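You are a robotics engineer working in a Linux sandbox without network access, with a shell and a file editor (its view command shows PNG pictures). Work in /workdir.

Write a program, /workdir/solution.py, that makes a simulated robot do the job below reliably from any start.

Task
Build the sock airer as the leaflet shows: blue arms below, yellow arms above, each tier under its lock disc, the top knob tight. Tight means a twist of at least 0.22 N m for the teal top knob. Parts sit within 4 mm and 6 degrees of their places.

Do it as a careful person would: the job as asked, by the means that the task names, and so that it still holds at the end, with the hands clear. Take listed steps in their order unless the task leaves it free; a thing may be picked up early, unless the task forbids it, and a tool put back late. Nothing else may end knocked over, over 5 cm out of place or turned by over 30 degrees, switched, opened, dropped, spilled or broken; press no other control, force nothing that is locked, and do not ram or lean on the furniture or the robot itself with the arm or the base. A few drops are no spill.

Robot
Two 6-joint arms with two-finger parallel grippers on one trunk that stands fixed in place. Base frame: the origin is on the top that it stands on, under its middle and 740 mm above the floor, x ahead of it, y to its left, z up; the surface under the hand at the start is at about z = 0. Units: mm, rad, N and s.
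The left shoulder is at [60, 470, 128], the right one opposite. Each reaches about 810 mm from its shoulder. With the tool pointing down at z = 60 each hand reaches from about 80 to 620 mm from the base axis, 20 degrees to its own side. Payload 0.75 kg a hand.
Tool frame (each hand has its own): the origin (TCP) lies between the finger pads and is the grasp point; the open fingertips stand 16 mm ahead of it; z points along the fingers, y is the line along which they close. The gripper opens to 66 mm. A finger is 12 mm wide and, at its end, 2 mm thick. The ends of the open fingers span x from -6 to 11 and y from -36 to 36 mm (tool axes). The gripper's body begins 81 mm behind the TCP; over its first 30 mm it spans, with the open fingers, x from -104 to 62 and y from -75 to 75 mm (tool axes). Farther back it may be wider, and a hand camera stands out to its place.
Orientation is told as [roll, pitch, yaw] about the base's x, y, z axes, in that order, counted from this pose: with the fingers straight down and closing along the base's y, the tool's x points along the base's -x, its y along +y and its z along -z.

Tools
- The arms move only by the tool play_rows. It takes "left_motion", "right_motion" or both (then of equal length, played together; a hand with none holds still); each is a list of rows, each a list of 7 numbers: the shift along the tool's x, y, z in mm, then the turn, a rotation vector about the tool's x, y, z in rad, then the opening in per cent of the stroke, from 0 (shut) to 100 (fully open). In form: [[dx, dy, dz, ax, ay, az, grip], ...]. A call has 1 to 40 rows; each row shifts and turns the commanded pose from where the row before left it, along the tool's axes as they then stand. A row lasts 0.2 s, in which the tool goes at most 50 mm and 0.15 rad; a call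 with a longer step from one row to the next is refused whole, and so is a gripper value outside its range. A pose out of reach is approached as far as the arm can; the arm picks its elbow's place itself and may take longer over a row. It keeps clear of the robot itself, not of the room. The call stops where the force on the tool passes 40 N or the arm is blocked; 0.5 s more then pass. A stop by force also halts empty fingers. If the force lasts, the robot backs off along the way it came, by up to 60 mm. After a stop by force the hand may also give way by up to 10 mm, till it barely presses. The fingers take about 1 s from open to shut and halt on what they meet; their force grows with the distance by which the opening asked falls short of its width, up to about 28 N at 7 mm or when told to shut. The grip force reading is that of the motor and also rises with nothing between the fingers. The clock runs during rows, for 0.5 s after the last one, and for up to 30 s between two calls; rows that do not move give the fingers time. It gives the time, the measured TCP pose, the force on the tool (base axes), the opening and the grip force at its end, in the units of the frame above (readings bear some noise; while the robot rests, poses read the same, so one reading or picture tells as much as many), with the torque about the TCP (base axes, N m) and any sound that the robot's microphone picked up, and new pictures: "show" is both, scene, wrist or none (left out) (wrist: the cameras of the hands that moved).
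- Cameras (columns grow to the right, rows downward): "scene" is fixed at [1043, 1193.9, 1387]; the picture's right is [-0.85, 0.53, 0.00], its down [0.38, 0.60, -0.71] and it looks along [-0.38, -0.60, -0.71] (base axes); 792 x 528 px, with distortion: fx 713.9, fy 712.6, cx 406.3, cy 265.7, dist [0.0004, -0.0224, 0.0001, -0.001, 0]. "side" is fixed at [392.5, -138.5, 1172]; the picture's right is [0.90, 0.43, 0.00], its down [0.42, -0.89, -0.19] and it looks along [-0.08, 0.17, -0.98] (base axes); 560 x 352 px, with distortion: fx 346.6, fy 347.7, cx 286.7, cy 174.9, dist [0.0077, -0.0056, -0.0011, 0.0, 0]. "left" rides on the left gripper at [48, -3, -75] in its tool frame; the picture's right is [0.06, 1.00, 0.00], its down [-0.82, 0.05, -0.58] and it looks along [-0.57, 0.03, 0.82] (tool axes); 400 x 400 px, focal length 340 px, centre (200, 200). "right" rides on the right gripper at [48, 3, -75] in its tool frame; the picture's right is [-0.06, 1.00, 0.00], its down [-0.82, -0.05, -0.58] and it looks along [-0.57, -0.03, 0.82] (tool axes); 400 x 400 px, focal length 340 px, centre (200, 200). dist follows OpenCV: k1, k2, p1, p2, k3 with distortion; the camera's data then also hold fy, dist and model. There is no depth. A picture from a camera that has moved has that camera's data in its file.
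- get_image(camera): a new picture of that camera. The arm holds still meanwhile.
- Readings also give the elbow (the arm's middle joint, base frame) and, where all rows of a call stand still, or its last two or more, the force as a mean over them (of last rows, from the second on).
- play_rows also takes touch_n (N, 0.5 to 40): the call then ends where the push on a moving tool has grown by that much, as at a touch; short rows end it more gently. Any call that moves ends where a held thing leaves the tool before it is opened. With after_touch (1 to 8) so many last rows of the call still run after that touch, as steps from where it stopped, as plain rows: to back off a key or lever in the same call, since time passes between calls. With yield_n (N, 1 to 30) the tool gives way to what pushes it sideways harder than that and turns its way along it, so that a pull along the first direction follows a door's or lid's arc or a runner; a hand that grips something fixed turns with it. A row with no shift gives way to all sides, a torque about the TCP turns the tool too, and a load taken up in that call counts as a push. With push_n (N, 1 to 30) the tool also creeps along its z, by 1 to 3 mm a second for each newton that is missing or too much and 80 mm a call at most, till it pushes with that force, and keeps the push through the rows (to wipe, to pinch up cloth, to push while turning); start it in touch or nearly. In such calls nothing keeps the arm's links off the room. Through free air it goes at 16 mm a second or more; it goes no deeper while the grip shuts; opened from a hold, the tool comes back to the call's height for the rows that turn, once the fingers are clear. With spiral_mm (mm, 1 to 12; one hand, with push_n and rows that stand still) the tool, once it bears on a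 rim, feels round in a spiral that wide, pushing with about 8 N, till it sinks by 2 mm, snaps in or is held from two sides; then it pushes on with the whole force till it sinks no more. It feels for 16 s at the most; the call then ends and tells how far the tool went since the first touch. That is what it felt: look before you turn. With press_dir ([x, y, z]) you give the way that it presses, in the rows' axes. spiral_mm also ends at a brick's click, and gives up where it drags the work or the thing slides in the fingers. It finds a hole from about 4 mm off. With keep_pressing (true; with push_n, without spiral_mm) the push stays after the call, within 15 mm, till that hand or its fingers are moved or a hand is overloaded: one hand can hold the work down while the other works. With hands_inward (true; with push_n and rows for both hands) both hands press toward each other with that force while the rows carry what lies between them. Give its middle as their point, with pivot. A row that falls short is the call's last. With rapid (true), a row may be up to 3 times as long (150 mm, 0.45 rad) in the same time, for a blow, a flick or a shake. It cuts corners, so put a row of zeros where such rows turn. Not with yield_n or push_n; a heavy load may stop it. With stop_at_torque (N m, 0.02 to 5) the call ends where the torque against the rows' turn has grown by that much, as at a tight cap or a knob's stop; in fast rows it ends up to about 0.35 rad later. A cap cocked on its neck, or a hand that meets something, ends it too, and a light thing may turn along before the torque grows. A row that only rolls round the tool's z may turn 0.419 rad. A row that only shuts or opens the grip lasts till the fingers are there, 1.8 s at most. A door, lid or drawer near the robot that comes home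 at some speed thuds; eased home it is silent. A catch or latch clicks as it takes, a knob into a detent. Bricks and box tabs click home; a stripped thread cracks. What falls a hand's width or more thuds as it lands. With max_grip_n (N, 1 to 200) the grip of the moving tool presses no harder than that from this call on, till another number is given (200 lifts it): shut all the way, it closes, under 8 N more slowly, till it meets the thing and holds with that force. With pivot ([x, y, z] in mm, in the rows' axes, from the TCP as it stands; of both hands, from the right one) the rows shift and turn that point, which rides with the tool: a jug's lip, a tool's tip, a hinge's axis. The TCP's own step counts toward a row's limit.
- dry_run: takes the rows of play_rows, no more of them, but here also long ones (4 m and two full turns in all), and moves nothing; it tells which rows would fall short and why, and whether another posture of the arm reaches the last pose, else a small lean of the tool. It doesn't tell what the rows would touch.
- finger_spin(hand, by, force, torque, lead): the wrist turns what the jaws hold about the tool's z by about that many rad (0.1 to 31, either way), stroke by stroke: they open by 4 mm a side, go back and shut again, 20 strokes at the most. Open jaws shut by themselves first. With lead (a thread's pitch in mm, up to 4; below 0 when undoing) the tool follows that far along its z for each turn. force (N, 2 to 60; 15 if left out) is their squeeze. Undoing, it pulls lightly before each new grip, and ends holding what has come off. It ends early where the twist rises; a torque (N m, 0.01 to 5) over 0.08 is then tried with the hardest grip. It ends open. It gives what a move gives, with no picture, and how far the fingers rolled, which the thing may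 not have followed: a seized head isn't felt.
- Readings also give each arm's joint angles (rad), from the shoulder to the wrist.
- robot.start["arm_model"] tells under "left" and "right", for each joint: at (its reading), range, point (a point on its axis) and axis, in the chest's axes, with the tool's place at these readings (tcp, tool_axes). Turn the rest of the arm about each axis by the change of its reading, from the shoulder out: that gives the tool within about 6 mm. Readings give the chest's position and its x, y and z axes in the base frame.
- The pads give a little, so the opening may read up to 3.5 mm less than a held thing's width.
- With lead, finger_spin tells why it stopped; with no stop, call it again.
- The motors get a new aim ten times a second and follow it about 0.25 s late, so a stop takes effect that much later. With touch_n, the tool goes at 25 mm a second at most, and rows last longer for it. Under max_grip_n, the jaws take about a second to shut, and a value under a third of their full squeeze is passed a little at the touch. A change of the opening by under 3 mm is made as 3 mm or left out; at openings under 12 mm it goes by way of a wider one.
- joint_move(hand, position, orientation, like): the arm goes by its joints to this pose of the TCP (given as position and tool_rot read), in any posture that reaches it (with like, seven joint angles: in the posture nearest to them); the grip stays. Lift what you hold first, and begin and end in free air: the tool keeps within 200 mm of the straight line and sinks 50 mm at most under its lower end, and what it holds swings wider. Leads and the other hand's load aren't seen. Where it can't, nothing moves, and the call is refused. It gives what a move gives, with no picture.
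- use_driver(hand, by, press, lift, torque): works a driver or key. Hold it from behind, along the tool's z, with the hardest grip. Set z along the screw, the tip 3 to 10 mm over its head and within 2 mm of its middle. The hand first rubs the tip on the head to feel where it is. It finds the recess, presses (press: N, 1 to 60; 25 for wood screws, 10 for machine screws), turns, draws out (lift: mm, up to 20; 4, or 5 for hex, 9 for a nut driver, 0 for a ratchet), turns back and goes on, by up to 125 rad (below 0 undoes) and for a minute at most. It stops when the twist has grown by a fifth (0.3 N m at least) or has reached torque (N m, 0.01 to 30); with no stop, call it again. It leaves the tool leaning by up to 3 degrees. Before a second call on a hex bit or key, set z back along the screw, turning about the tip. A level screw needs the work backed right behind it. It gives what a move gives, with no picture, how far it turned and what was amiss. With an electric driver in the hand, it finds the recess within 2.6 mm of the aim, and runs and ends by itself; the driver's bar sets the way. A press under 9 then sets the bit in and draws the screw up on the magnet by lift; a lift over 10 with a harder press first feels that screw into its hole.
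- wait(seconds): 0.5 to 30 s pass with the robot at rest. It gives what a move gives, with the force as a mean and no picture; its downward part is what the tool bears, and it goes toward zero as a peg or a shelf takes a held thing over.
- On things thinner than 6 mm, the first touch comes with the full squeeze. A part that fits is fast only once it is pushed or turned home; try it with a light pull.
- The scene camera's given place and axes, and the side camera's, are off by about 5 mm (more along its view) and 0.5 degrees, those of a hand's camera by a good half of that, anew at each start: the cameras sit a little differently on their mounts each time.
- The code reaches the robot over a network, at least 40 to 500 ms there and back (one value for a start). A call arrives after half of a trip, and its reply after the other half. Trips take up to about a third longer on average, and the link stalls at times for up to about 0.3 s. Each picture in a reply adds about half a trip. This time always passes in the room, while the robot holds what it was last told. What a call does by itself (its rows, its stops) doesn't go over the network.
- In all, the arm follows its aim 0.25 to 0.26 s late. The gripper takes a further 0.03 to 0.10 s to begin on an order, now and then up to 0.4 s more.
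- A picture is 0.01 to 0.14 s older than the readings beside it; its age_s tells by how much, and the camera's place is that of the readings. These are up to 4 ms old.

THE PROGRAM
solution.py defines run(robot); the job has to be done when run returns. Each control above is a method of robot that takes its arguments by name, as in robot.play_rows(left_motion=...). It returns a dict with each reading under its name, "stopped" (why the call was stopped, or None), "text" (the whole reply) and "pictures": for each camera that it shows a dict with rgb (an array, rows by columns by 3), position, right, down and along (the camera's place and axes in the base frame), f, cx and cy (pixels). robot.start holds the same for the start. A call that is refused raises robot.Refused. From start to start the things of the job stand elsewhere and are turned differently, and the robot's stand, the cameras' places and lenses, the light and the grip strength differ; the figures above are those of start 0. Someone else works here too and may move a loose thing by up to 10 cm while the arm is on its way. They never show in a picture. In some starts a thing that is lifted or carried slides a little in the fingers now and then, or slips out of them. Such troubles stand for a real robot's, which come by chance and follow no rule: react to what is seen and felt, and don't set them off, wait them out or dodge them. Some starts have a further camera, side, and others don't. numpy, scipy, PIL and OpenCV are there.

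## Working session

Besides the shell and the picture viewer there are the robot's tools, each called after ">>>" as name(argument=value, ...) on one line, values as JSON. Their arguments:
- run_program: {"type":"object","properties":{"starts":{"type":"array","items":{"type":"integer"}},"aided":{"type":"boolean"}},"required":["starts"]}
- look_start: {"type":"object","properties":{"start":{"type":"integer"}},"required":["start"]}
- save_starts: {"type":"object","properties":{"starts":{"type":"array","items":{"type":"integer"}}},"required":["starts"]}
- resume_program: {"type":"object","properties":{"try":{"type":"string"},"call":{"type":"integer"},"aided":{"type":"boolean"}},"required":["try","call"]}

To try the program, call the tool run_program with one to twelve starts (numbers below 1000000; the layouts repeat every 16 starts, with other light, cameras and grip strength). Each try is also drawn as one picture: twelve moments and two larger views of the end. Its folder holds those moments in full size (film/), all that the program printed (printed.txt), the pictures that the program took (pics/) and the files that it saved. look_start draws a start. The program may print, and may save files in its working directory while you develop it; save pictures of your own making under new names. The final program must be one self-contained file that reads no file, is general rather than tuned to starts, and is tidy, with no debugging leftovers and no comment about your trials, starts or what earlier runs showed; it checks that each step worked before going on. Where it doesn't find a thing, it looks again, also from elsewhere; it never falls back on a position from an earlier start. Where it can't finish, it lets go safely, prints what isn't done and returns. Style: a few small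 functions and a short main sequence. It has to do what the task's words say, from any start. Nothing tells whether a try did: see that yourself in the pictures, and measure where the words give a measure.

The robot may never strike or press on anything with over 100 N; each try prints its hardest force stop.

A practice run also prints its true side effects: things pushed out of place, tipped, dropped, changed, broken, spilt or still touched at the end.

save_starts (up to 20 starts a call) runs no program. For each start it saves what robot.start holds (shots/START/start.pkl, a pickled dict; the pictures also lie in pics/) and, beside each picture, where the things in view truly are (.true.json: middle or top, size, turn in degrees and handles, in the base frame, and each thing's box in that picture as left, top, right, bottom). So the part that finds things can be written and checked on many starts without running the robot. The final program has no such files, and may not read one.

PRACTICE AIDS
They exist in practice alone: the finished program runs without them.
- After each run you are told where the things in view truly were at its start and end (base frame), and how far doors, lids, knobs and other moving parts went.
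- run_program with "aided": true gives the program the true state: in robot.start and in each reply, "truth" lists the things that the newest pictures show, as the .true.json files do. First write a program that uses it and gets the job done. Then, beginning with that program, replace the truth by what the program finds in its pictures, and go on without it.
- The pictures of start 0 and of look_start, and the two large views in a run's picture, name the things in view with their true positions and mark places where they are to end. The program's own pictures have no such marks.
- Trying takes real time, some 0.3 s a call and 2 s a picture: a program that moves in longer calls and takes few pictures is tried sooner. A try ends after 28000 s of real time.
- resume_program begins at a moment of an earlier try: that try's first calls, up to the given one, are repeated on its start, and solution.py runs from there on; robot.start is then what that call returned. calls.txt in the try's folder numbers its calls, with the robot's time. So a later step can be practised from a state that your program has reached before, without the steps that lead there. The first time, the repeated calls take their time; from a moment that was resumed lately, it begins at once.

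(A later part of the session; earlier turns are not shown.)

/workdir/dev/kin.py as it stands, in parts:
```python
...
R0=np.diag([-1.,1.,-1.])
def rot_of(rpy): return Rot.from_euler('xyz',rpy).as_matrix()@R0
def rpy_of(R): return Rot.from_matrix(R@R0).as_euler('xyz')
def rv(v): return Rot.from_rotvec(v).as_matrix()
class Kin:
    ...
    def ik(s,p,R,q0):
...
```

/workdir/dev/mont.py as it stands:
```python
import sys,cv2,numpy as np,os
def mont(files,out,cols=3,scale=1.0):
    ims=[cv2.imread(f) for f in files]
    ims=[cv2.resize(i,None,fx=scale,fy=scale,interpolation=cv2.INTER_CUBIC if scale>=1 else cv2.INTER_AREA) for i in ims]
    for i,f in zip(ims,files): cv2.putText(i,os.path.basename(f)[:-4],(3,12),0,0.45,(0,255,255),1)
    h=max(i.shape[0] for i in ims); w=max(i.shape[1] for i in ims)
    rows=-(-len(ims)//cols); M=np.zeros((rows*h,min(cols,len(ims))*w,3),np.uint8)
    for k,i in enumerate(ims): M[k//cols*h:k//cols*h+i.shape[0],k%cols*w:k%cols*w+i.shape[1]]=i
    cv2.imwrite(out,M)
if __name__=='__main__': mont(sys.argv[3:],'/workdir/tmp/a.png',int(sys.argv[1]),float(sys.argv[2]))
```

View /workdir/tmp/a.png

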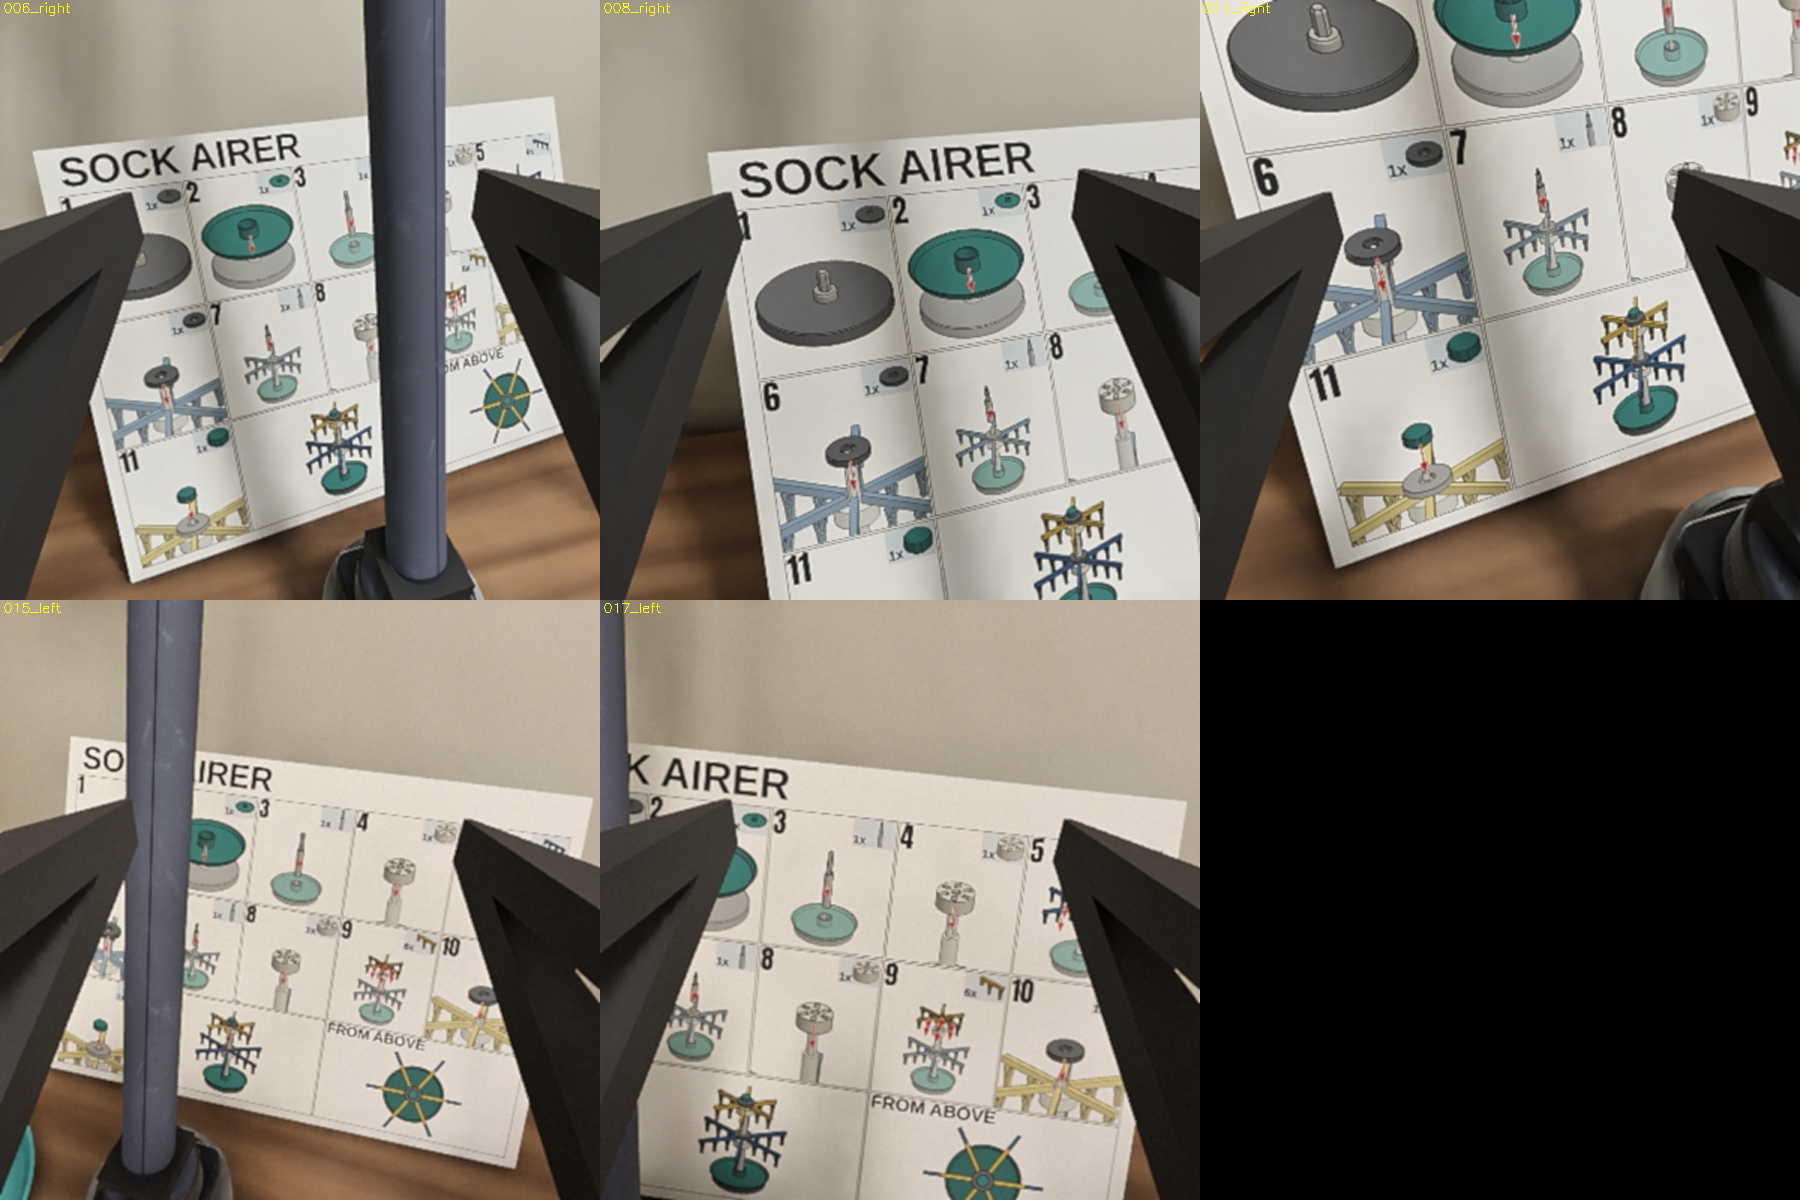

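```bash
cd /workdir/dev; cat > exlib.py <<'E'
import json
np.set_printoptions(precision=3,suppress=True,linewidth=170)
def cam_in_tool(hand):
    s=1 if hand=='left' else -1
    C=np.array([[0.06*s,1,0],[-0.82,0.05*s,-0.58],[-0.57,0.03*s,0.82]]).T
    u,_,vt=np.linalg.svd(C)
    return u@vt,np.array([48,-3*s,-75.])
def look_pose(cam_pos,target,hand,up=(0,0,1.)):
    z=np.array(target,float)-np.array(cam_pos,float); z/=np.linalg.norm(z)
    r=np.cross(z,up); r/=np.linalg.norm(r); d=np.cross(z,r)
    C,c=cam_in_tool(hand)
    R=np.array([r,d,z]).T@C.T
    return np.array(cam_pos)-R@c,R
def orbit(target,dist,az,el,hand):
    az=np.radians(az); el=np.radians(el)
    v=np.array([np.cos(az)*np.cos(el),np.sin(az)*np.cos(el),-np.sin(el)])
    up=np.array([np.cos(az)*np.sin(el),np.sin(az)*np.sin(el),np.cos(el)])
    return look_pose(np.array(target)-dist*v,target,hand,up)
class X:
    def __init__(s,robot):
        s.robot=robot; s.last=robot.start; s.cmd={}; s.g={}
        for h in ('left','right'):
            s.cmd[h]=s.pose(h); s.g[h]=min(100,s.last[h+'_grip_width']/0.66)
    def pose(s,h): return np.array(s.last[h+'_position']),rot_of(s.last[h+'_tool_rot'])
    def rep(s,h,tag=''):
        r=s.last; p,R=s.pose(h); pc,Rc=s.cmd[h]
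        print(tag,h,'t',r['time_s'],'p',p,'err',p-pc,'rerr',np.degrees(Rot.from_matrix(R@Rc.T).as_rotvec()),'F',r[h+'_force'],'T',r[h+'_ft_torque'],'w',r[h+'_grip_width'],r[h+'_finger_force'],r['stopped'])
    def jm(s,h,p,R):
        try: s.last=s.robot.joint_move(hand=h,position=list(map(float,p)),orientation=list(map(float,rpy_of(R))))
        except s.robot.Refused as e:
            print('refused',e); return False
        s.cmd[h]=(np.array(p,float),R); s.rep(h,'jm'); return True
    def mv(s,h,p=None,R=None,g=None,step=30,hold=0,**kw):
        p0,Ra=s.cmd[h]
        p=p0 if p is None else np.array(p,float); R=Ra if R is None else R
        if g is not None: s.g[h]=g
        w=Rot.from_matrix(Ra.T@R).as_rotvec()
        n=int(max(1,np.ceil(np.linalg.norm(p-p0)/step),np.ceil(np.linalg.norm(w)/0.12)))
        rows=[]
        for i in range(n):
            Ri=Ra@rv(w*i/n)
            rows.append([*map(float,Ri.T@(p-p0)/n),*map(float,w/n),float(s.g[h])])
        rows+=[[0,0,0,0,0,0,float(s.g[h])]]*hold
        s.last=s.robot.play_rows(**{h+'_motion':rows},**kw)
        s.cmd[h]=(p,R); s.rep(h,'mv')
        extra=[l for l in s.last['text'].split('\n') if not l.startswith(('time_s','left_','right_','chest'))]
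        if extra: print('    ',extra)
        return s.last
    def pic(s,c):
        s.last=s.robot.get_image(camera=c); return s.last['pictures'][c]
    def truth(s,name=None):
        return [t for t in s.last['truth'] if name is None or t['name']==name]
E
cat > ex2.py <<'E'
def run(robot):
    x=X(robot)
    x.jm('left',[350,450,300],R0)
    x.mv('left');x.mv('left');x.mv('left',hold=5)
    x.mv('left',[350,450,280]);x.mv('left',[350,450,300]); x.mv('left',[350,440,300]); x.mv('left',[350,445,300]); x.mv('left',[350,447,300]); x.mv('left',[350,449,300]);x.mv('left',[350,451,300]);x.mv('left',[350,453,300])
    h='right'
    for t,d,az,el in [([216,84,45],135,50,85),([216,84,45],135,50,55),([216,84,45],130,60,25),([387,-13,24],130,40,88),([387,-13,24],125,40,50),([229,-67,10],135,40,88),([229,-67,10],135,40,50),([56,-196,20],240,90,88),([56,-196,20],160,120,45)]:
        p,R=orbit(t,d,az,el,h)
        x.mv(h,x.cmd[h][0]+[0,0,60])
        if x.jm(h,p+[0,0,60],R):
            x.mv(h,p,R); x.pic(h)
    x.mv(h,x.cmd[h][0]+[0,0,100])
    x.jm(h,[313,-290,160],R0); x.pic(h)
    x.jm(h,[445,-285,120],rot_of([0,0,np.radians(92)])); x.pic(h)
    x.mv(h,g=40)
    x.mv(h,[445,-285,90]); x.pic(h)
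    h='left'
    for t,d,az,el in [([3,232,205],125,-100,88),([3,232,190],130,-120,50),([-13,301,159],125,-150,70),([-13,301,140],130,180,30),([3,232,160],170,200,15),([3,260,60],200,200,35),([375,400,15],130,0,88),([375,400,15],130,0,40)]:
        p,R=orbit(t,d,az,el,h)
        x.mv(h,x.cmd[h][0]+[0,0,60])
        if x.jm(h,p+[0,0,60],R):
            x.mv(h,p,R); x.pic(h)
E
cat kin.py exlib.py ex2.py > ../solution.py
```

```text
(no output)
```

>>> run_program(starts=[13], aided=true)

```text
start 13: the program ran to its end; ended at 104 s after 84 calls; force stops 3, the hardest at 70 N; side effects: none; picture: runs/004_start13/film.png
truly, at the start (base frame, mm): airer foot middle [216.0, 84.0, 31.0], turned 89.0 degrees; teal drip dish middle [56.0, -196.0, 15.0], turned 94.0 degrees; long airer pole middle [3.0, 232.0, 111.0], turned 103.0 degrees; white hub middle [334.0, -153.0, 12.0], turned -94.0 degrees; long blue arm middle [445.0, -285.0, 33.0], turned 92.0 degrees; long blue arm middle [401.0, -287.0, 33.0], turned 92.0 degrees; long blue arm middle [357.0, -288.0, 33.0], turned 92.0 degrees; long blue arm middle [313.0, -290.0, 33.0], turned 92.0 degrees; long blue arm middle [269.0, -291.0, 33.0], turned 92.0 degrees; long blue arm middle [225.0, -293.0, 33.0], turned 92.0 degrees; grey lock disc middle [229.0, -67.0, 5.0], turned 9.0 degrees; short airer pole middle [-13.0, 301.0, 88.0], turned 103.0 degrees; white hub middle [387.0, -13.0, 12.0], turned 58.0 degrees; short yellow arm middle [388.0, 234.0, 33.0], turned 86.0 degrees; short yellow arm middle [344.0, 237.0, 33.0], turned 86.0 degrees; short yellow arm middle [300.0, 240.0, 33.0], turned 86.0 degrees
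truly, at the end (base frame, mm): airer foot middle [216.0, 84.0, 31.0], turned 89.0 degrees; teal drip dish middle [57.0, -194.0, 15.0], turned 94.0 degrees; long airer pole middle [1.0, 232.0, 111.0], turned 84.0 degrees; white hub middle [334.0, -153.0, 12.0], turned -94.0 degrees; long blue arm middle [444.0, -286.0, 33.0], turned 92.0 degrees; long blue arm middle [400.0, -287.0, 33.0], turned 92.0 degrees; long blue arm middle [356.0, -289.0, 33.0], turned 92.0 degrees; long blue arm middle [312.0, -290.0, 33.0], turned 92.0 degrees; long blue arm middle [268.0, -291.0, 33.0], turned 92.0 degrees; long blue arm middle [224.0, -293.0, 33.0], turned 92.0 degrees; grey lock disc middle [229.0, -67.0, 5.0], turned 9.0 degrees; short airer pole middle [-13.0, 300.0, 88.0], turned 101.0 degrees; white hub middle [387.0, -13.0, 12.0], turned 58.0 degrees; short yellow arm middle [388.0, 234.0, 33.0], turned 86.0 degrees; short yellow arm middle [345.0, 237.0, 33.0], turned 86.0 degrees; short yellow arm middle [301.0, 240.0, 33.0], turned 86.0 degrees
st at 70 N']
mv left t 87.3 p [ 74.6 258.  240. ] err [-0.906 -0.717 -4.506] rerr [ 1.182  0.833 -0.462] F [0.8, -0.4, -2.4] T [0.06, -0.07, 0.01] w 66.0 0.1 None
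     ["left joints allow a turn about the tool's z of: [3.491, -2.443]", 'stops so far: 2, the hardest at 70 N']
jm left t 88.5 p [ 85.1 290.7 185.3] err [-1.243  0.038 -1.364] rerr [ 0.52   1.321 -0.154] F [0.1, -1.3, -2.3] T [-0.05, 0.12, -0.04] w 66.0 0.0 None
mv left t 89.5 p [ 86.4 290.6 127.2] err [ 0.057 -0.062  0.536] rerr [-0.111  0.016 -0.124] F [0.0, -0.7, 1.7] T [-0.02, 0.07, 0.0] w 66.0 0.1 None
     ["left joints allow a turn about the tool's z of: [3.142, -0.698]", 'stops so far: 2, the hardest at 70 N']
mv left t 90.7 p [ 84.3 291.8 182.5] err [-2.043  1.138 -4.164] rerr [ 0.707  0.779 -0.195] F [-0.4, -0.2, -2.5] T [0.05, -0.08, 0.0] w 66.0 0.1 None
     ["left joints allow a turn about the tool's z of: [3.491, -2.618]", 'stops so far: 2, the hardest at 70 N']
jm left t 94.2 p [373.5 400.8 106.8] err [-3.74   1.108 -9.284] rerr [ 0.737  1.384 -0.442] F [0.6, 0.6, -2.7] T [-0.03, -0.08, -0.05] w 66.0 0.1 None
mv left t 95.2 p [377.  400.7  56.1] err [-0.24   1.008  0.016] rerr [-0.327  0.316  0.848] F [-0.7, -1.1, 0.4] T [0.05, -0.01, 0.06] w 66.0 0.1 None
     ["left joints allow a turn about the tool's z of: [4.189, -1.92]", 'stops so far: 2, the hardest at 70 N']
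mv left t 96.4 p [373.  401.7 105.5] err [ -4.24    2.008 -10.584] rerr [0.54  1.345 0.053] F [0.2, 0.3, -2.3] T [0.01, -0.05, -0.02] w 66.0 0.0 None
     ["left joints allow a turn about the tool's z of: [3.665, -2.443]", 'stops so far: 2, the hardest at 70 N']
jm left t 102.9 p [349.5 395.1 109.2] err [ 3.533 -4.592  5.045] rerr [-4.228 -1.041 -0.014] F [4.2, -4.8, 14.0] T [-0.51, 1.4, 0.67] w 66.0 0.0 None
mv left t 103.8 p [347.8 393.9 110.8] err [ 1.833 -5.792 66.645] rerr [-4.138 -1.714 -0.325] F [-2.1, 0.3, 5.5] T [-0.03, 1.05, 0.07] w 66.0 0.0 stopped in row 2 (left hand): the force on the tool passed its limit at 52 N (the readings are from after the stop); the commanded pose is now the measured one
     ["left hand out of reach, approached as far as the arm can: row 1 (row 1: the arm would meet the robot's body; short by 18.0 mm and 0.0 rad)", "left joints allow a turn about the tool's z of: [2.967, -2.967]", 'stops so far: 3, the hardest at 70 N', 'stopped in row 2 (left hand): the force on the tool passed its limit at 52 N (the readings are from after the stop); the commanded pose is now the measured one']
```

```bash
cd /workdir; grep -v "^     \[" runs/004_start13/printed.txt | cut -c1-220 | head -64; python3 dev/mont.py 4 1.2 $(ls runs/004_start13/pics/*_right.png | grep -v 000_)
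```

```text
jm left t 1.5 p [353.6 449.1 294.2] err [ 3.6 -0.9 -5.8] rerr [-0.001  0.974  0.115] F [3.0, -0.3, 1.8] T [0.01, -0.08, 0.04] w 66.0 0.1 None
mv left t 2.3 p [353.4 449.1 294.2] err [ 3.4 -0.9 -5.8] rerr [-0.001  1.089  0.115] F [3.2, 0.1, 0.9] T [0.01, -0.09, 0.02] w 66.0 0.1 None
mv left t 3.1 p [353.3 449.2 294.2] err [ 3.3 -0.8 -5.8] rerr [-0.001  1.089  0.115] F [3.9, -0.5, 1.3] T [-0.01, -0.1, 0.06] w 66.0 0.1 None
mv left t 5.0 p [353.1 449.1 294. ] err [ 3.1 -0.9 -6. ] rerr [0.113 1.089 0.113] F [2.6, -1.5, 1.2] T [0.02, -0.05, 0.04] w 66.0 0.1 None
mv left t 5.8 p [351.4 449.2 274. ] err [ 1.4 -0.8 -6. ] rerr [0.114 1.49  0.056] F [3.9, -0.7, 0.8] T [-0.03, 0.06, 0.01] w 66.0 0.0 None
mv left t 6.6 p [349.3 449.5 292.9] err [-0.7 -0.5 -7.1] rerr [-0.001  1.089  0.115] F [-1.1, -0.3, -2.2] T [0.0, -0.11, -0.02] w 66.0 0.0 None
mv left t 7.4 p [348.8 441.3 295.6] err [-1.2  1.3 -4.4] rerr [ 0.115  0.802 -0.001] F [-1.8, 1.0, -1.8] T [0.01, -0.07, 0.01] w 66.0 0.0 None
mv left t 8.2 p [349.3 444.1 295.7] err [-0.7 -0.9 -4.3] rerr [0.114 0.802 0.114] F [-1.8, 0.5, -0.7] T [-0.01, -0.03, 0.02] w 66.0 0.1 None
mv left t 9.0 p [349.5 446.4 295.8] err [-0.5 -0.6 -4.2] rerr [-0.001  0.802  0.115] F [-1.7, -0.4, -1.9] T [-0.02, -0.12, 0.04] w 66.0 0.1 None
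mv left t 9.8 p [349.6 447.4 295.6] err [-0.4 -1.6 -4.4] rerr [-0.001  0.802  0.115] F [-0.4, -0.6, -0.9] T [0.03, -0.02, 0.01] w 66.0 0.1 None
mv left t 10.6 p [349.7 450.1 295.8] err [-0.3 -0.9 -4.2] rerr [-0.001  0.802  0.115] F [-1.6, -0.2, -0.7] T [-0.02, -0.02, -0.02] w 66.0 0.1 None
mv left t 11.4 p [349.8 451.4 296. ] err [-0.2 -1.6 -4. ] rerr [0.    0.802 0.   ] F [-0.1, 0.1, 0.0] T [-0.03, -0.03, -0.02] w 66.0 0.1 None
mv right t 12.4 p [339.6 -92.8 276.5] err [-0.4 -0.5  1.5] rerr [0. 0. 0.] F [-2.7, -4.5, -2.1] T [0.04, 0.02, -0.02] w 66.0 0.1 None
jm right t 15.7 p [216.7  82.5 130.3] err [  1.16   -1.43  -20.826] rerr [-2.285  0.68  -0.633] F [0.4, 4.9, -0.1] T [-0.02, 0.03, -0.05] w 66.0 0.1 None
mv right t 16.9 p [216.5  81.9  86.4] err [ 0.96  -2.03  -4.726] rerr [-0.879  0.282 -0.356] F [0.2, 0.3, 0.9] T [-0.08, 0.03, -0.07] w 66.0 0.0 None
mv right t 18.3 p [216.7  81.  125.5] err [  1.16   -2.93  -25.626] rerr [-2.73   0.54  -0.287] F [0.5, 0.7, -2.2] T [0.06, -0.01, 0.07] w 66.0 0.0 None
jm right t 20.6 p [202.1  65.5 127.8] err [  1.355  -0.799 -16.971] rerr [-1.903  0.198 -0.398] F [0.0, 3.3, -1.4] T [0.01, -0.02, -0.12] w 66.0 0.1 None
mv right t 21.6 p [201.3  65.4  81.2] err [ 0.555 -0.899 -3.571] rerr [-0.652  0.432 -0.318] F [0.3, 0.7, 1.2] T [0.0, 0.05, 0.01] w 66.0 0.1 None
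mv right t 22.8 p [201.2  63.3 123.5] err [  0.455  -2.999 -21.271] rerr [-2.46  -0.004 -0.088] F [-0.6, 0.3, -2.2] T [0.02, -0.08, -0.03] w 66.0 0.0 None
refused it found no way there; nothing moved
mv right t 23.9 p [201.5  64.9 183. ] err [  0.755  -1.399 -21.771] rerr [-2.581  0.01  -0.079] F [-0.4, 0.3, -1.2] T [0.02, -0.05, -0.04] w 66.0 0.1 None
jm right t 26.2 p [385.6 -14.2 116.6] err [-2.918 -2.875 -8.484] rerr [-1.038  0.438 -0.061] F [-2.1, -4.6, -1.0] T [0.11, -0.05, 0.0] w 66.0 0.0 None
mv right t 27.2 p [387.  -11.7  60.8] err [-1.518 -0.375 -4.284] rerr [-0.738  0.331  0.04 ] F [-0.7, 0.8, 1.5] T [-0.04, 0.02, -0.05] w 66.0 0.1 None
mv right t 28.3 p [385.6 -14.5 100.9] err [ -2.918  -3.175 -24.184] rerr [-2.311  1.194 -0.037] F [0.8, 1.5, -2.7] T [0.05, -0.03, 0.01] w 66.0 0.0 None
jm right t 31.5 p [372.5 -27.6  97.3] err [  1.26   -1.777 -16.623] rerr [-1.843  1.001 -0.314] F [2.1, 3.0, -1.9] T [-0.03, 0.12, -0.02] w 66.0 0.0 None
mv right t 32.8 p [371.2 -25.9  80.1] err [-0.04  -0.077 26.177] rerr [-0.15  -0.276 -0.201] F [0.4, 1.1, 2.7] T [-0.33, 0.39, 0.05] w 66.0 0.0 stopped in row 2 (right hand): the force on the tool passed its limit at 67 
mv right t 33.9 p [370.6 -28.1 128.8] err [-0.64  -2.277 14.877] rerr [-1.215  0.501 -0.369] F [0.1, 0.4, -2.6] T [-0.01, -0.08, -0.03] w 66.0 0.1 None
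jm right t 36.7 p [230.7 -69.6 102.6] err [  0.316  -4.163 -13.481] rerr [-1.889  0.239 -0.086] F [-0.5, 1.3, -1.3] T [-0.07, -0.02, -0.02] w 66.0 0.0 None
mv right t 37.7 p [231.  -66.8  54.4] err [ 0.616 -1.363 -1.681] rerr [-0.391  0.111 -0.465] F [-0.2, 0.5, 1.1] T [-0.07, -0.03, -0.05] w 66.0 0.0 None
mv right t 38.9 p [230.  -69.4 100.3] err [ -0.384  -3.963 -15.781] rerr [-1.93   0.275  0.201] F [0.6, 1.5, -2.0] T [0.05, -0.01, 0.05] w 66.0 0.0 None
jm right t 41.2 p [209.2 -84.3 105. ] err [ 0.884 -0.346 -2.584] rerr [-0.72   0.495 -0.237] F [-0.5, 0.0, 0.8] T [-0.08, 0.07, 0.01] w 66.0 0.1 None
mv right t 42.4 p [209.2 -83.7  83.1] err [ 0.884  0.254 35.516] rerr [ 0.287  0.478 -0.203] F [1.1, 2.1, 1.9] T [-0.25, 0.4, -0.04] w 66.0 0.0 stopped in row 2 (right hand): the force on the tool passed its limit at 70 
mv right t 43.6 p [209.5 -86.8 135.6] err [ 1.184 -2.846 28.016] rerr [-1.123  0.432 -0.255] F [-0.2, -0.7, -2.7] T [0.06, -0.06, 0.0] w 66.0 0.0 None
refused it found no way there; nothing moved
mv right t 45.0 p [209.2 -85.3 194.6] err [ 0.884 -1.346 27.016] rerr [-1.152  0.391 -0.077] F [-0.4, 0.3, -2.6] T [0.02, -0.07, -0.07] w 66.0 0.1 None
jm right t 49.4 p [  78.5 -237.6  131.3] err [-1.031 -0.228 -1.487] rerr [-0.348  0.213  0.771] F [1.2, 1.2, -0.5] T [0.04, 0.02, 0.07] w 66.0 0.1 None
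mv right t 50.5 p [  79.4 -237.3   91.8] err [-0.131  0.072 19.013] rerr [-0.045 -0.21   0.187] F [0.8, 0.9, 1.0] T [0.05, 0.03, 0.07] w 66.0 0.0 None
mv right t 52.0 p [  77.8 -238.2  186.3] err [-1.731 -0.828 13.513] rerr [-0.754  0.626 -0.428] F [-0.7, 0.1, -2.0] T [0.0, -0.05, -0.1] w 66.0 0.1 None
jm right t 54.4 p [ 309.4 -293.4  154.6] err [-3.6 -3.4 -5.4] rerr [-0.684  0.863 -0.51 ] F [-2.2, -1.5, -0.5] T [-0.02, 0.06, 0.0] w 66.0 0.1 None
jm right t 56.7 p [ 440.1 -285.9  113.8] err [-4.9 -0.9 -6.2] rerr [-0.615  1.182  0.011] F [-2.9, -1.9, -0.2] T [-0.04, 0.06, 0.0] w 66.0 0.1 None
mv right t 58.2 p [ 441.4 -285.3  113.7] err [-3.6 -0.3 -6.3] rerr [-0.611  1.068  0.069] F [-3.2, -2.3, -1.5] T [0.02, -0.03, 0.0] w 26.0 0.0 None
mv right t 59.0 p [ 444.2 -284.    88.3] err [-0.8  1.  -1.7] rerr [-0.426  0.673  0.129] F [0.5, 0.7, 1.3] T [-0.06, 0.07, 0.03] w 26.0 0.0 None
mv left t 60.2 p [349.4 452.5 354.3] err [-0.6 -0.5 -5.7] rerr [-0.001  0.688  0.115] F [-2.5, 0.2, -2.1] T [0.02, -0.08, 0.03] w 66.0 0.0 None
jm left t 63.3 p [  1.4 229.5 297.3] err [-0.878 -0.176 -3.787] rerr [ 0.759 -0.065  0.753] F [0.0, -1.1, 2.6] T [0.12, -0.01, 0.01] w 66.0 0.1 None
mv left t 64.3 p [  0.9 229.3 238.9] err [-1.378 -0.376 -2.187] rerr [ 0.703 -0.291  0.522] F [0.1, -1.7, 1.6] T [0.1, 0.02, 0.0] w 66.0 0.1 None
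mv left t 65.5 p [  1.6 231.5 294.7] err [-0.678  1.824 -6.387] rerr [ 0.402 -0.311  0.477] F [-0.3, 1.3, -1.1] T [-0.08, -0.02, -0.01] w 66.0 0.1 None
jm left t 69.1 p [ 15.2 252.2 282.2] err [ 0.702 -0.331 -1.553] rerr [ 0.161 -0.183 -0.032] F [1.4, -0.4, 1.9] T [-0.03, 0.01, 0.02] w 66.0 0.0 None
mv left t 70.1 p [ 12.4 255.3 222.6] err [-2.098  2.769 -1.153] rerr [ 0.352 -0.647 -0.518] F [0.7, 0.5, 0.4] T [0.02, -0.01, -0.1] w 66.0 0.0 None
mv left t 71.3 p [ 14.6 252.8 276.2] err [ 0.102  0.269 -7.553] rerr [0.695 0.332 0.068] F [-0.6, -1.1, -1.4] T [-0.05, -0.04, 0.09] w 66.0 0.0 None
jm left t 72.6 p [ -5.8 306.6 250.5] err [-0.315  0.906 -3.567] rerr [0.392 0.426 0.509] F [-0.9, 0.5, -0.9] T [-0.04, -0.02, 0.07] w 66.0 0.1 None
mv left t 73.8 p [ -6.2 306.2 193.4] err [-0.715  0.506 -0.667] rerr [ 0.232 -0.091  0.167] F [-0.3, 1.6, 1.3] T [-0.04, 0.06, -0.02] w 66.0 0.1 None
mv left t 75.0 p [ -5.7 306.9 247.4] err [-0.215  1.206 -6.667] rerr [1.011 0.274 0.267] F [-0.6, -0.2, -1.6] T [0.0, -0.08, 0.08] w 66.0 0.1 None
jm left t 81.8 p [ 19.9 301.1 222.7] err [-0.754 -0.208 -0.97 ] rerr [ 0.164 -0.241 -0.038] F [-0.9, 0.3, 0.1] T [0.02, -0.06, 0.08] w 66.0 0.0 None
mv left t 82.8 p [ 21.2 300.9 164.7] err [ 0.546 -0.408  1.03 ] rerr [-0.204 -0.078 -0.141] F [0.1, -0.8, 0.1] T [-0.03, 0.12, 0.04] w 66.0 0.2 None
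mv left t 84.0 p [ 19.6 302.5 219.5] err [-1.054  1.192 -4.17 ] rerr [ 0.989  0.344 -0.263] F [0.3, -1.4, -1.8] T [0.03, -0.1, -0.03] w 66.0 0.0 None
jm left t 85.1 p [ 73.1 260.  242.4] err [-2.406  1.283 -2.106] rerr [ 0.691 -0.123 -0.472] F [-0.8, 0.0, 0.6] T [0.06, -0.09, 0.04] w 66.0 0.1 None
mv left t 86.1 p [ 74.7 258.5 189.2] err [-0.806 -0.217  4.694] rerr [-0.426  0.371 -0.571] F [-3.8, 0.6, 13.4] T [0.27, -0.53, 0.15] w 66.0 0.1 None
mv left t 87.3 p [ 74.6 258.  240. ] err [-0.906 -0.717 -4.506] rerr [ 1.182  0.833 -0.462] F [0.8, -0.4, -2.4] T [0.06, -0.07, 0.01] w 66.0 0.1 None
jm left t 88.5 p [ 85.1 290.7 185.3] err [-1.243  0.038 -1.364] rerr [ 0.52   1.321 -0.154] F [0.1, -1.3, -2.3] T [-0.05, 0.12, -0.04] w 66.0 0.0 None
mv left t 89.5 p [ 86.4 290.6 127.2] err [ 0.057 -0.062  0.536] rerr [-0.111  0.016 -0.124] F [0.0, -0.7, 1.7] T [-0.02, 0.07, 0.0] w 66.0 0.1 None
mv left t 90.7 p [ 84.3 291.8 182.5] err [-2.043  1.138 -4.164] rerr [ 0.707  0.779 -0.195] F [-0.4, -0.2, -2.5] T [0.05, -0.08, 0.0] w 66.0 0.1 None
jm left t 94.2 p [373.5 400.8 106.8] err [-3.74   1.108 -9.284] rerr [ 0.737  1.384 -0.442] F [0.6, 0.6, -2.7] T [-0.03, -0.08, -0.05] w 66.0 0.1 None
mv left t 95.2 p [377.  400.7  56.1] err [-0.24   1.008  0.016] rerr [-0.327  0.316  0.848] F [-0.7, -1.1, 0.4] T [0.05, -0.01, 0.06] w 66.0 0.1 None
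mv left t 96.4 p [373.  401.7 105.5] err [ -4.24    2.008 -10.584] rerr [0.54  1.345 0.053] F [0.2, 0.3, -2.3] T [0.01, -0.05, -0.02] w 66.0 0.0 None
```

View /workdir/tmp/a.png

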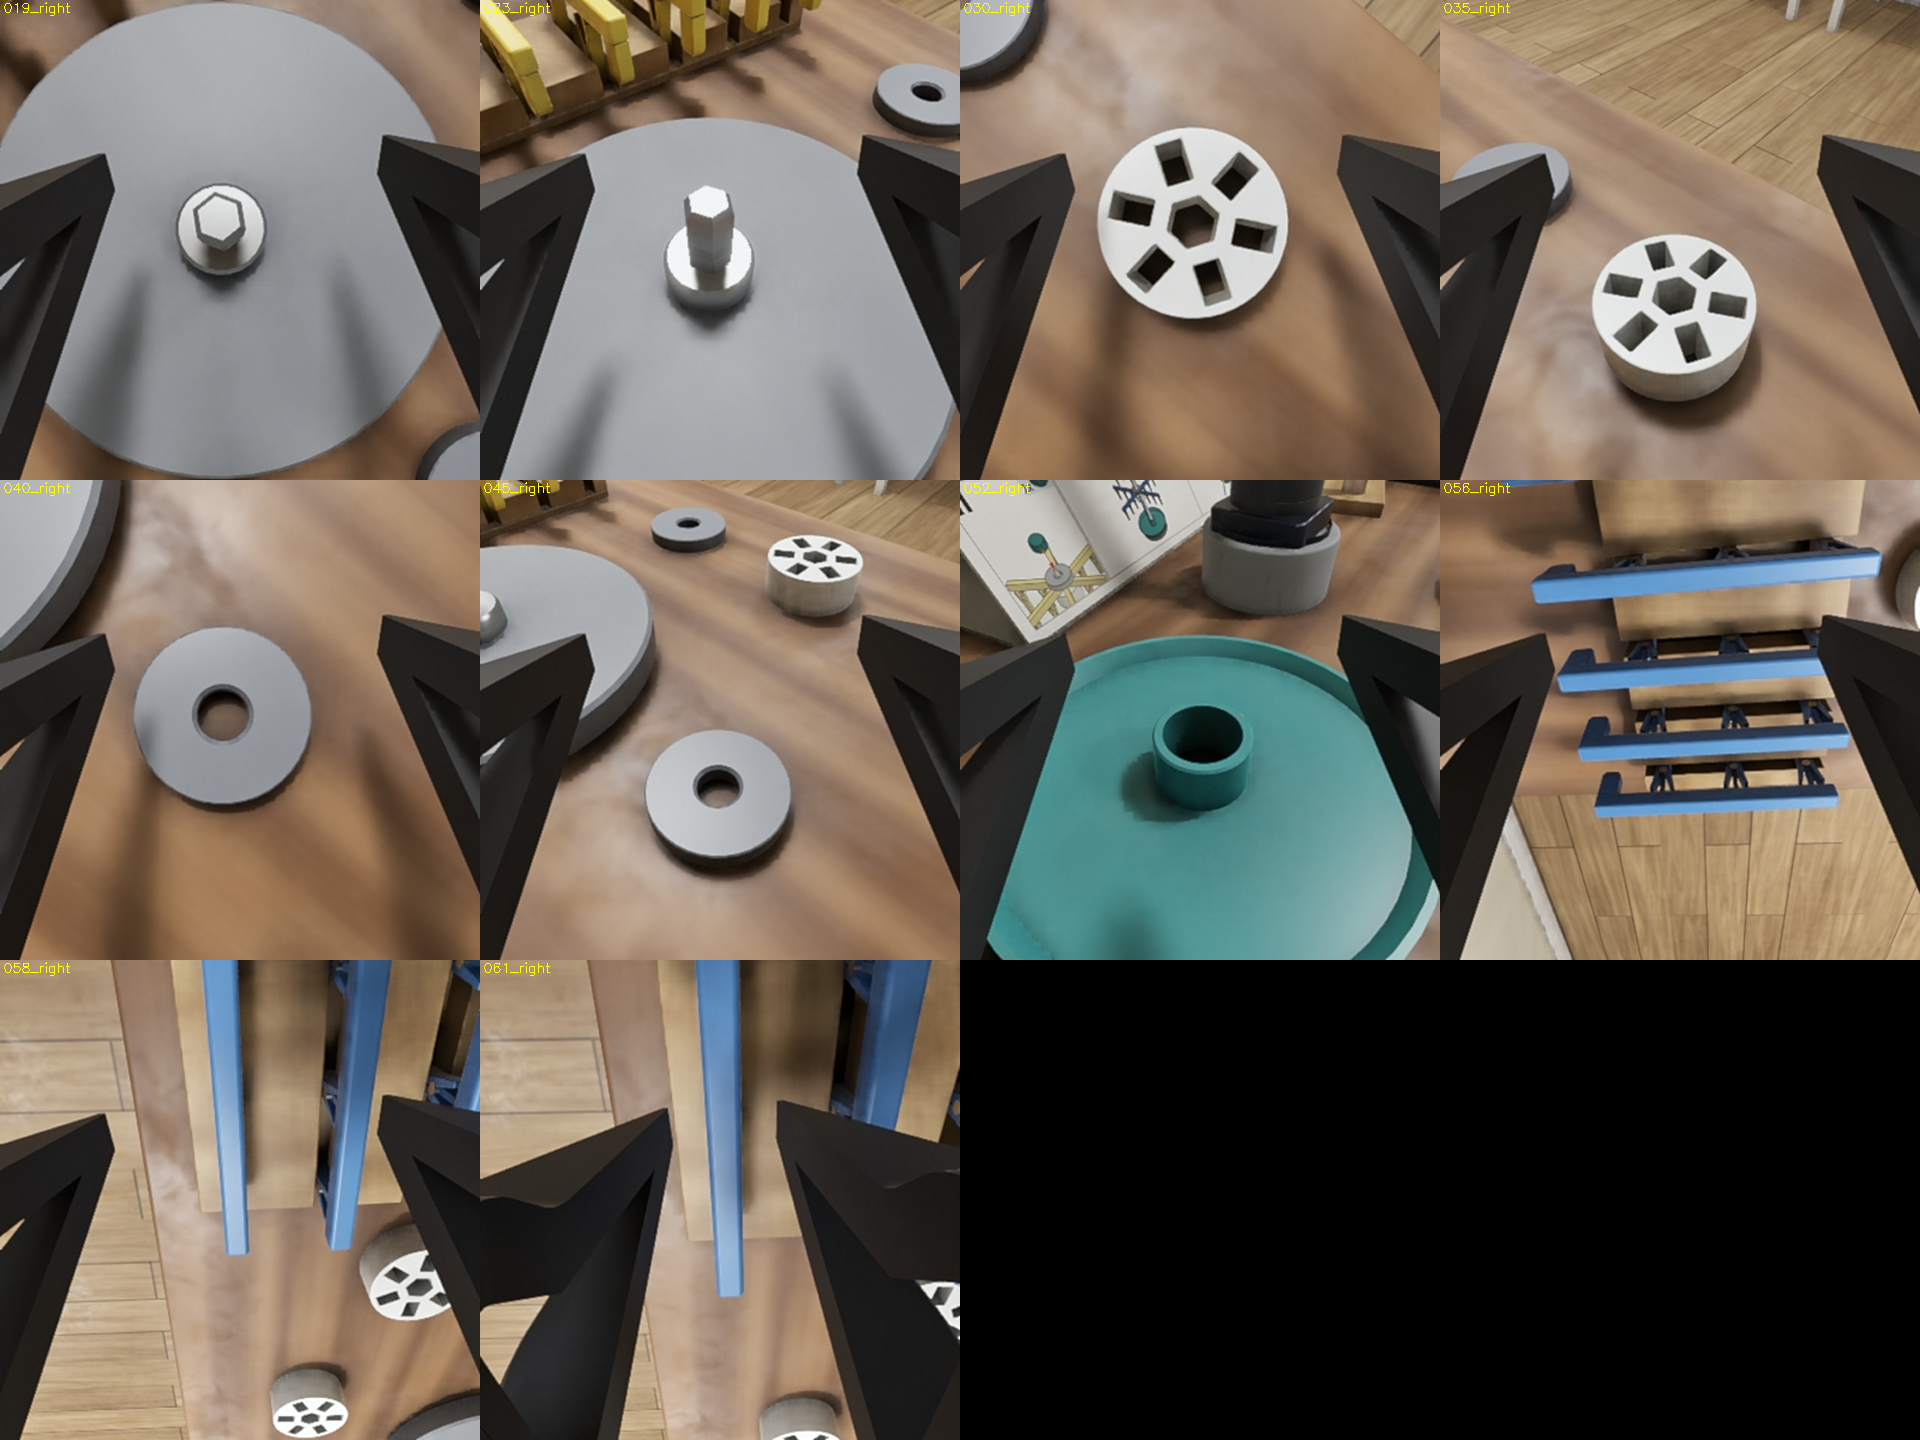

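```bash
cd /workdir; python3 dev/mont.py 4 1.2 $(ls runs/004_start13/pics/*_left.png | grep -v 000_)
```

```text
(no output)
```

View /workdir/tmp/a.png

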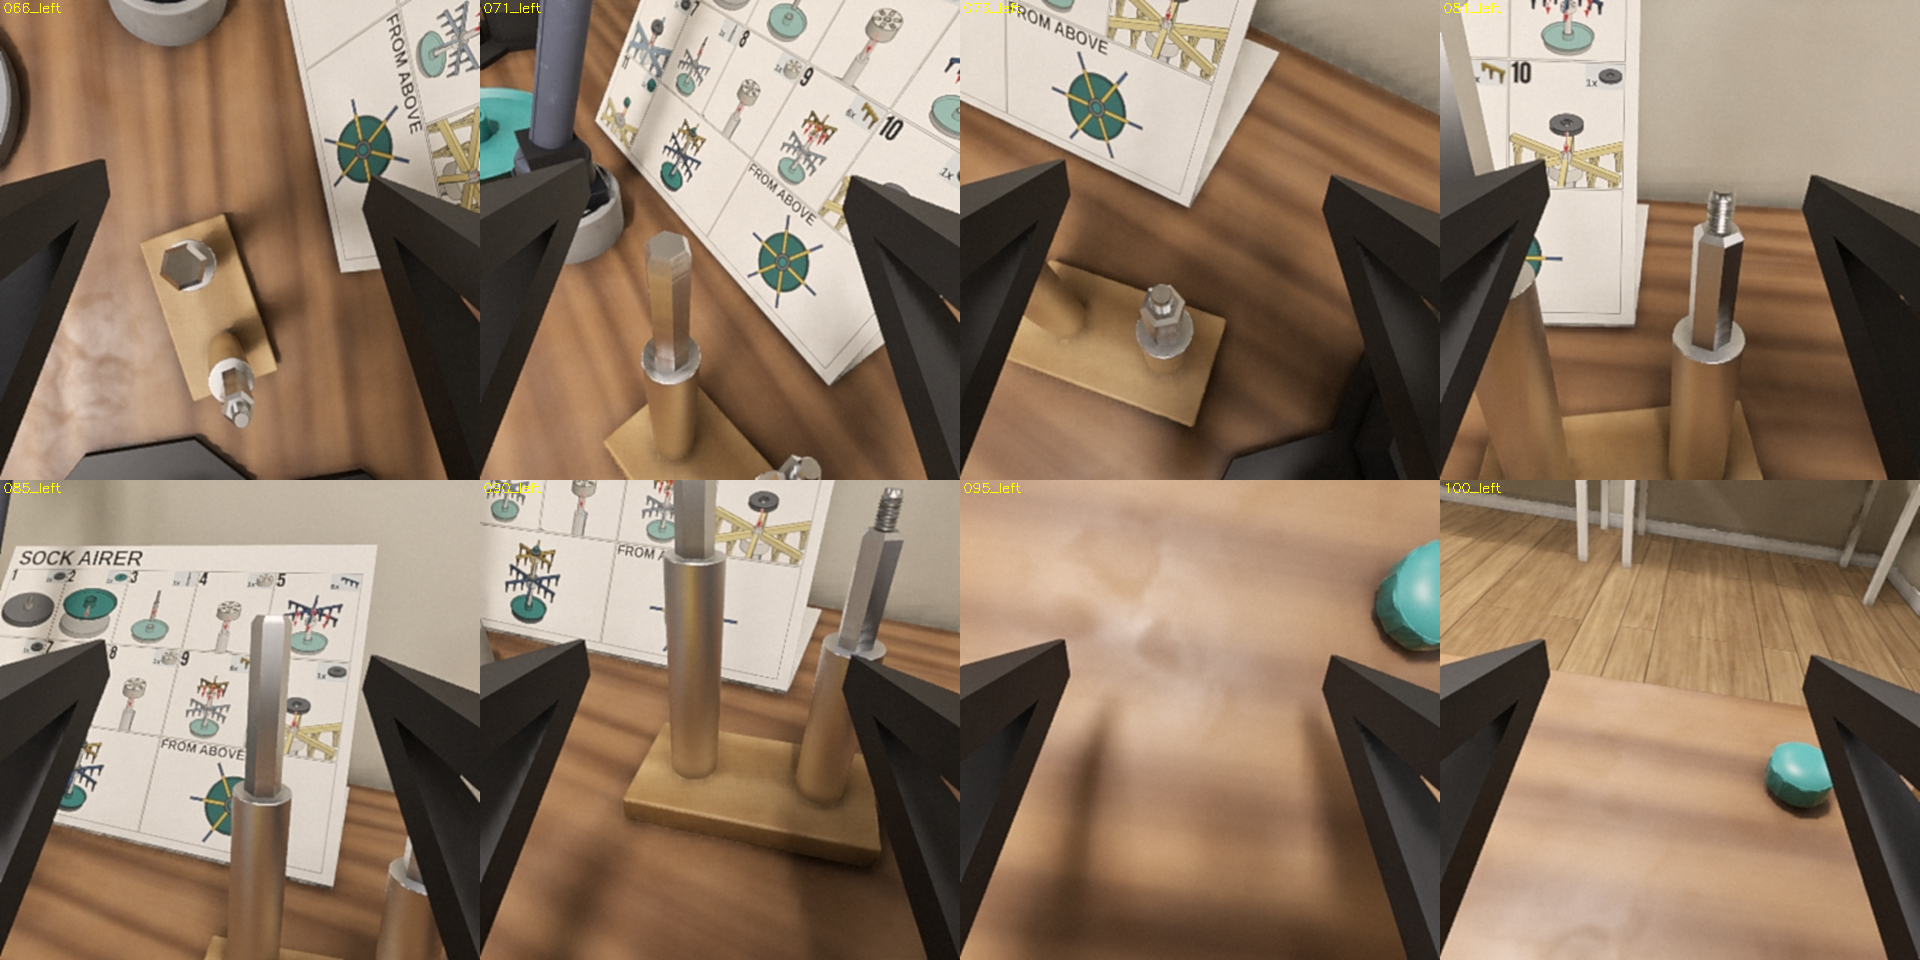

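View /workdir/runs/004_start13/film.png

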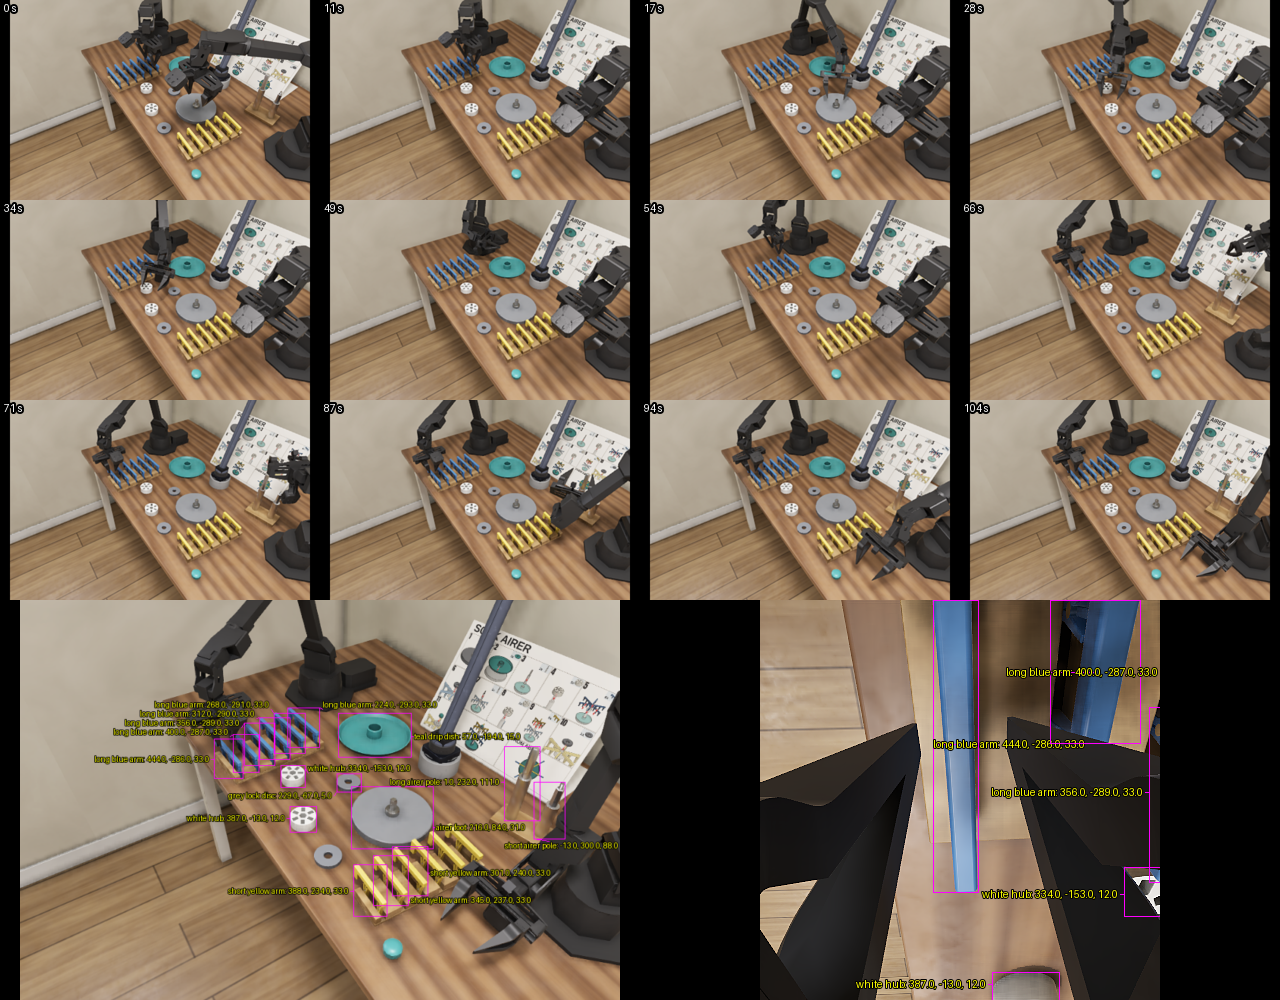

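```bash
cd /workdir/dev; cat >> exlib.py <<'E'
import pickle
def save(name,obj): pickle.dump(obj,open(name,'wb'))
def tool(yaw,tilt=0.,roll=0.):
    return rot_of([np.radians(roll),-np.radians(tilt),np.radians(yaw)])
E
cat > ex3.py <<'E'
def run(robot):
    x=X(robot); log=[robot.start]
    foot=np.array(x.truth('airer foot')[0]['centre'])
    rng=np.random.default_rng(1)
    park={'left':[330,480,280],'right':[330,-480,280]}
    for h in park: x.mv(h,x.cmd[h][0]*[1,1,0]+[0,0,280]); x.jm(h,park[h],R0)
    for h in park:
        k=Kin(robot.start,h); sh=np.array([60,470 if h=='left' else -470,0.]); n=0
        C,c=cam_in_tool(h)
        while n<14:
            az=np.degrees(np.arctan2(*(foot-sh)[1::-1]))
            R=tool(az+rng.uniform(-150,150),rng.uniform(-30,20),rng.uniform(-10,10))
            d=rng.uniform(220,340); tg=foot+[rng.uniform(0,80),rng.uniform(-60,60),-10]
            p=tg-(R@C)[:,2]*d-R@c
            if p[2]<130 or p[0]<150 or (p[1]>120 and p[0]<220 and p[2]<250): continue
            q,e=k.ik(p,R,robot.start[h+'_joint angles'])
            if e>0.1 or q[3]<0.35: continue
            if not x.jm(h,p+[0,0,25 if n%2 else 0],R): continue
            if n%2: x.mv(h,p,R)
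            x.pic(h); x.last['cmd']=x.cmd[h]; log.append(x.last); n+=1
        x.mv(h,x.cmd[h][0]+[0,0,50])
        x.jm(h,park[h],R0)
    for c in ('scene','side'):
        if c in robot.start['pictures']: x.pic(c); log.append(x.last)
    save('log.pkl',log)
E
cat kin.py exlib.py ex3.py > ../solution.py
```

```text
(no output)
```

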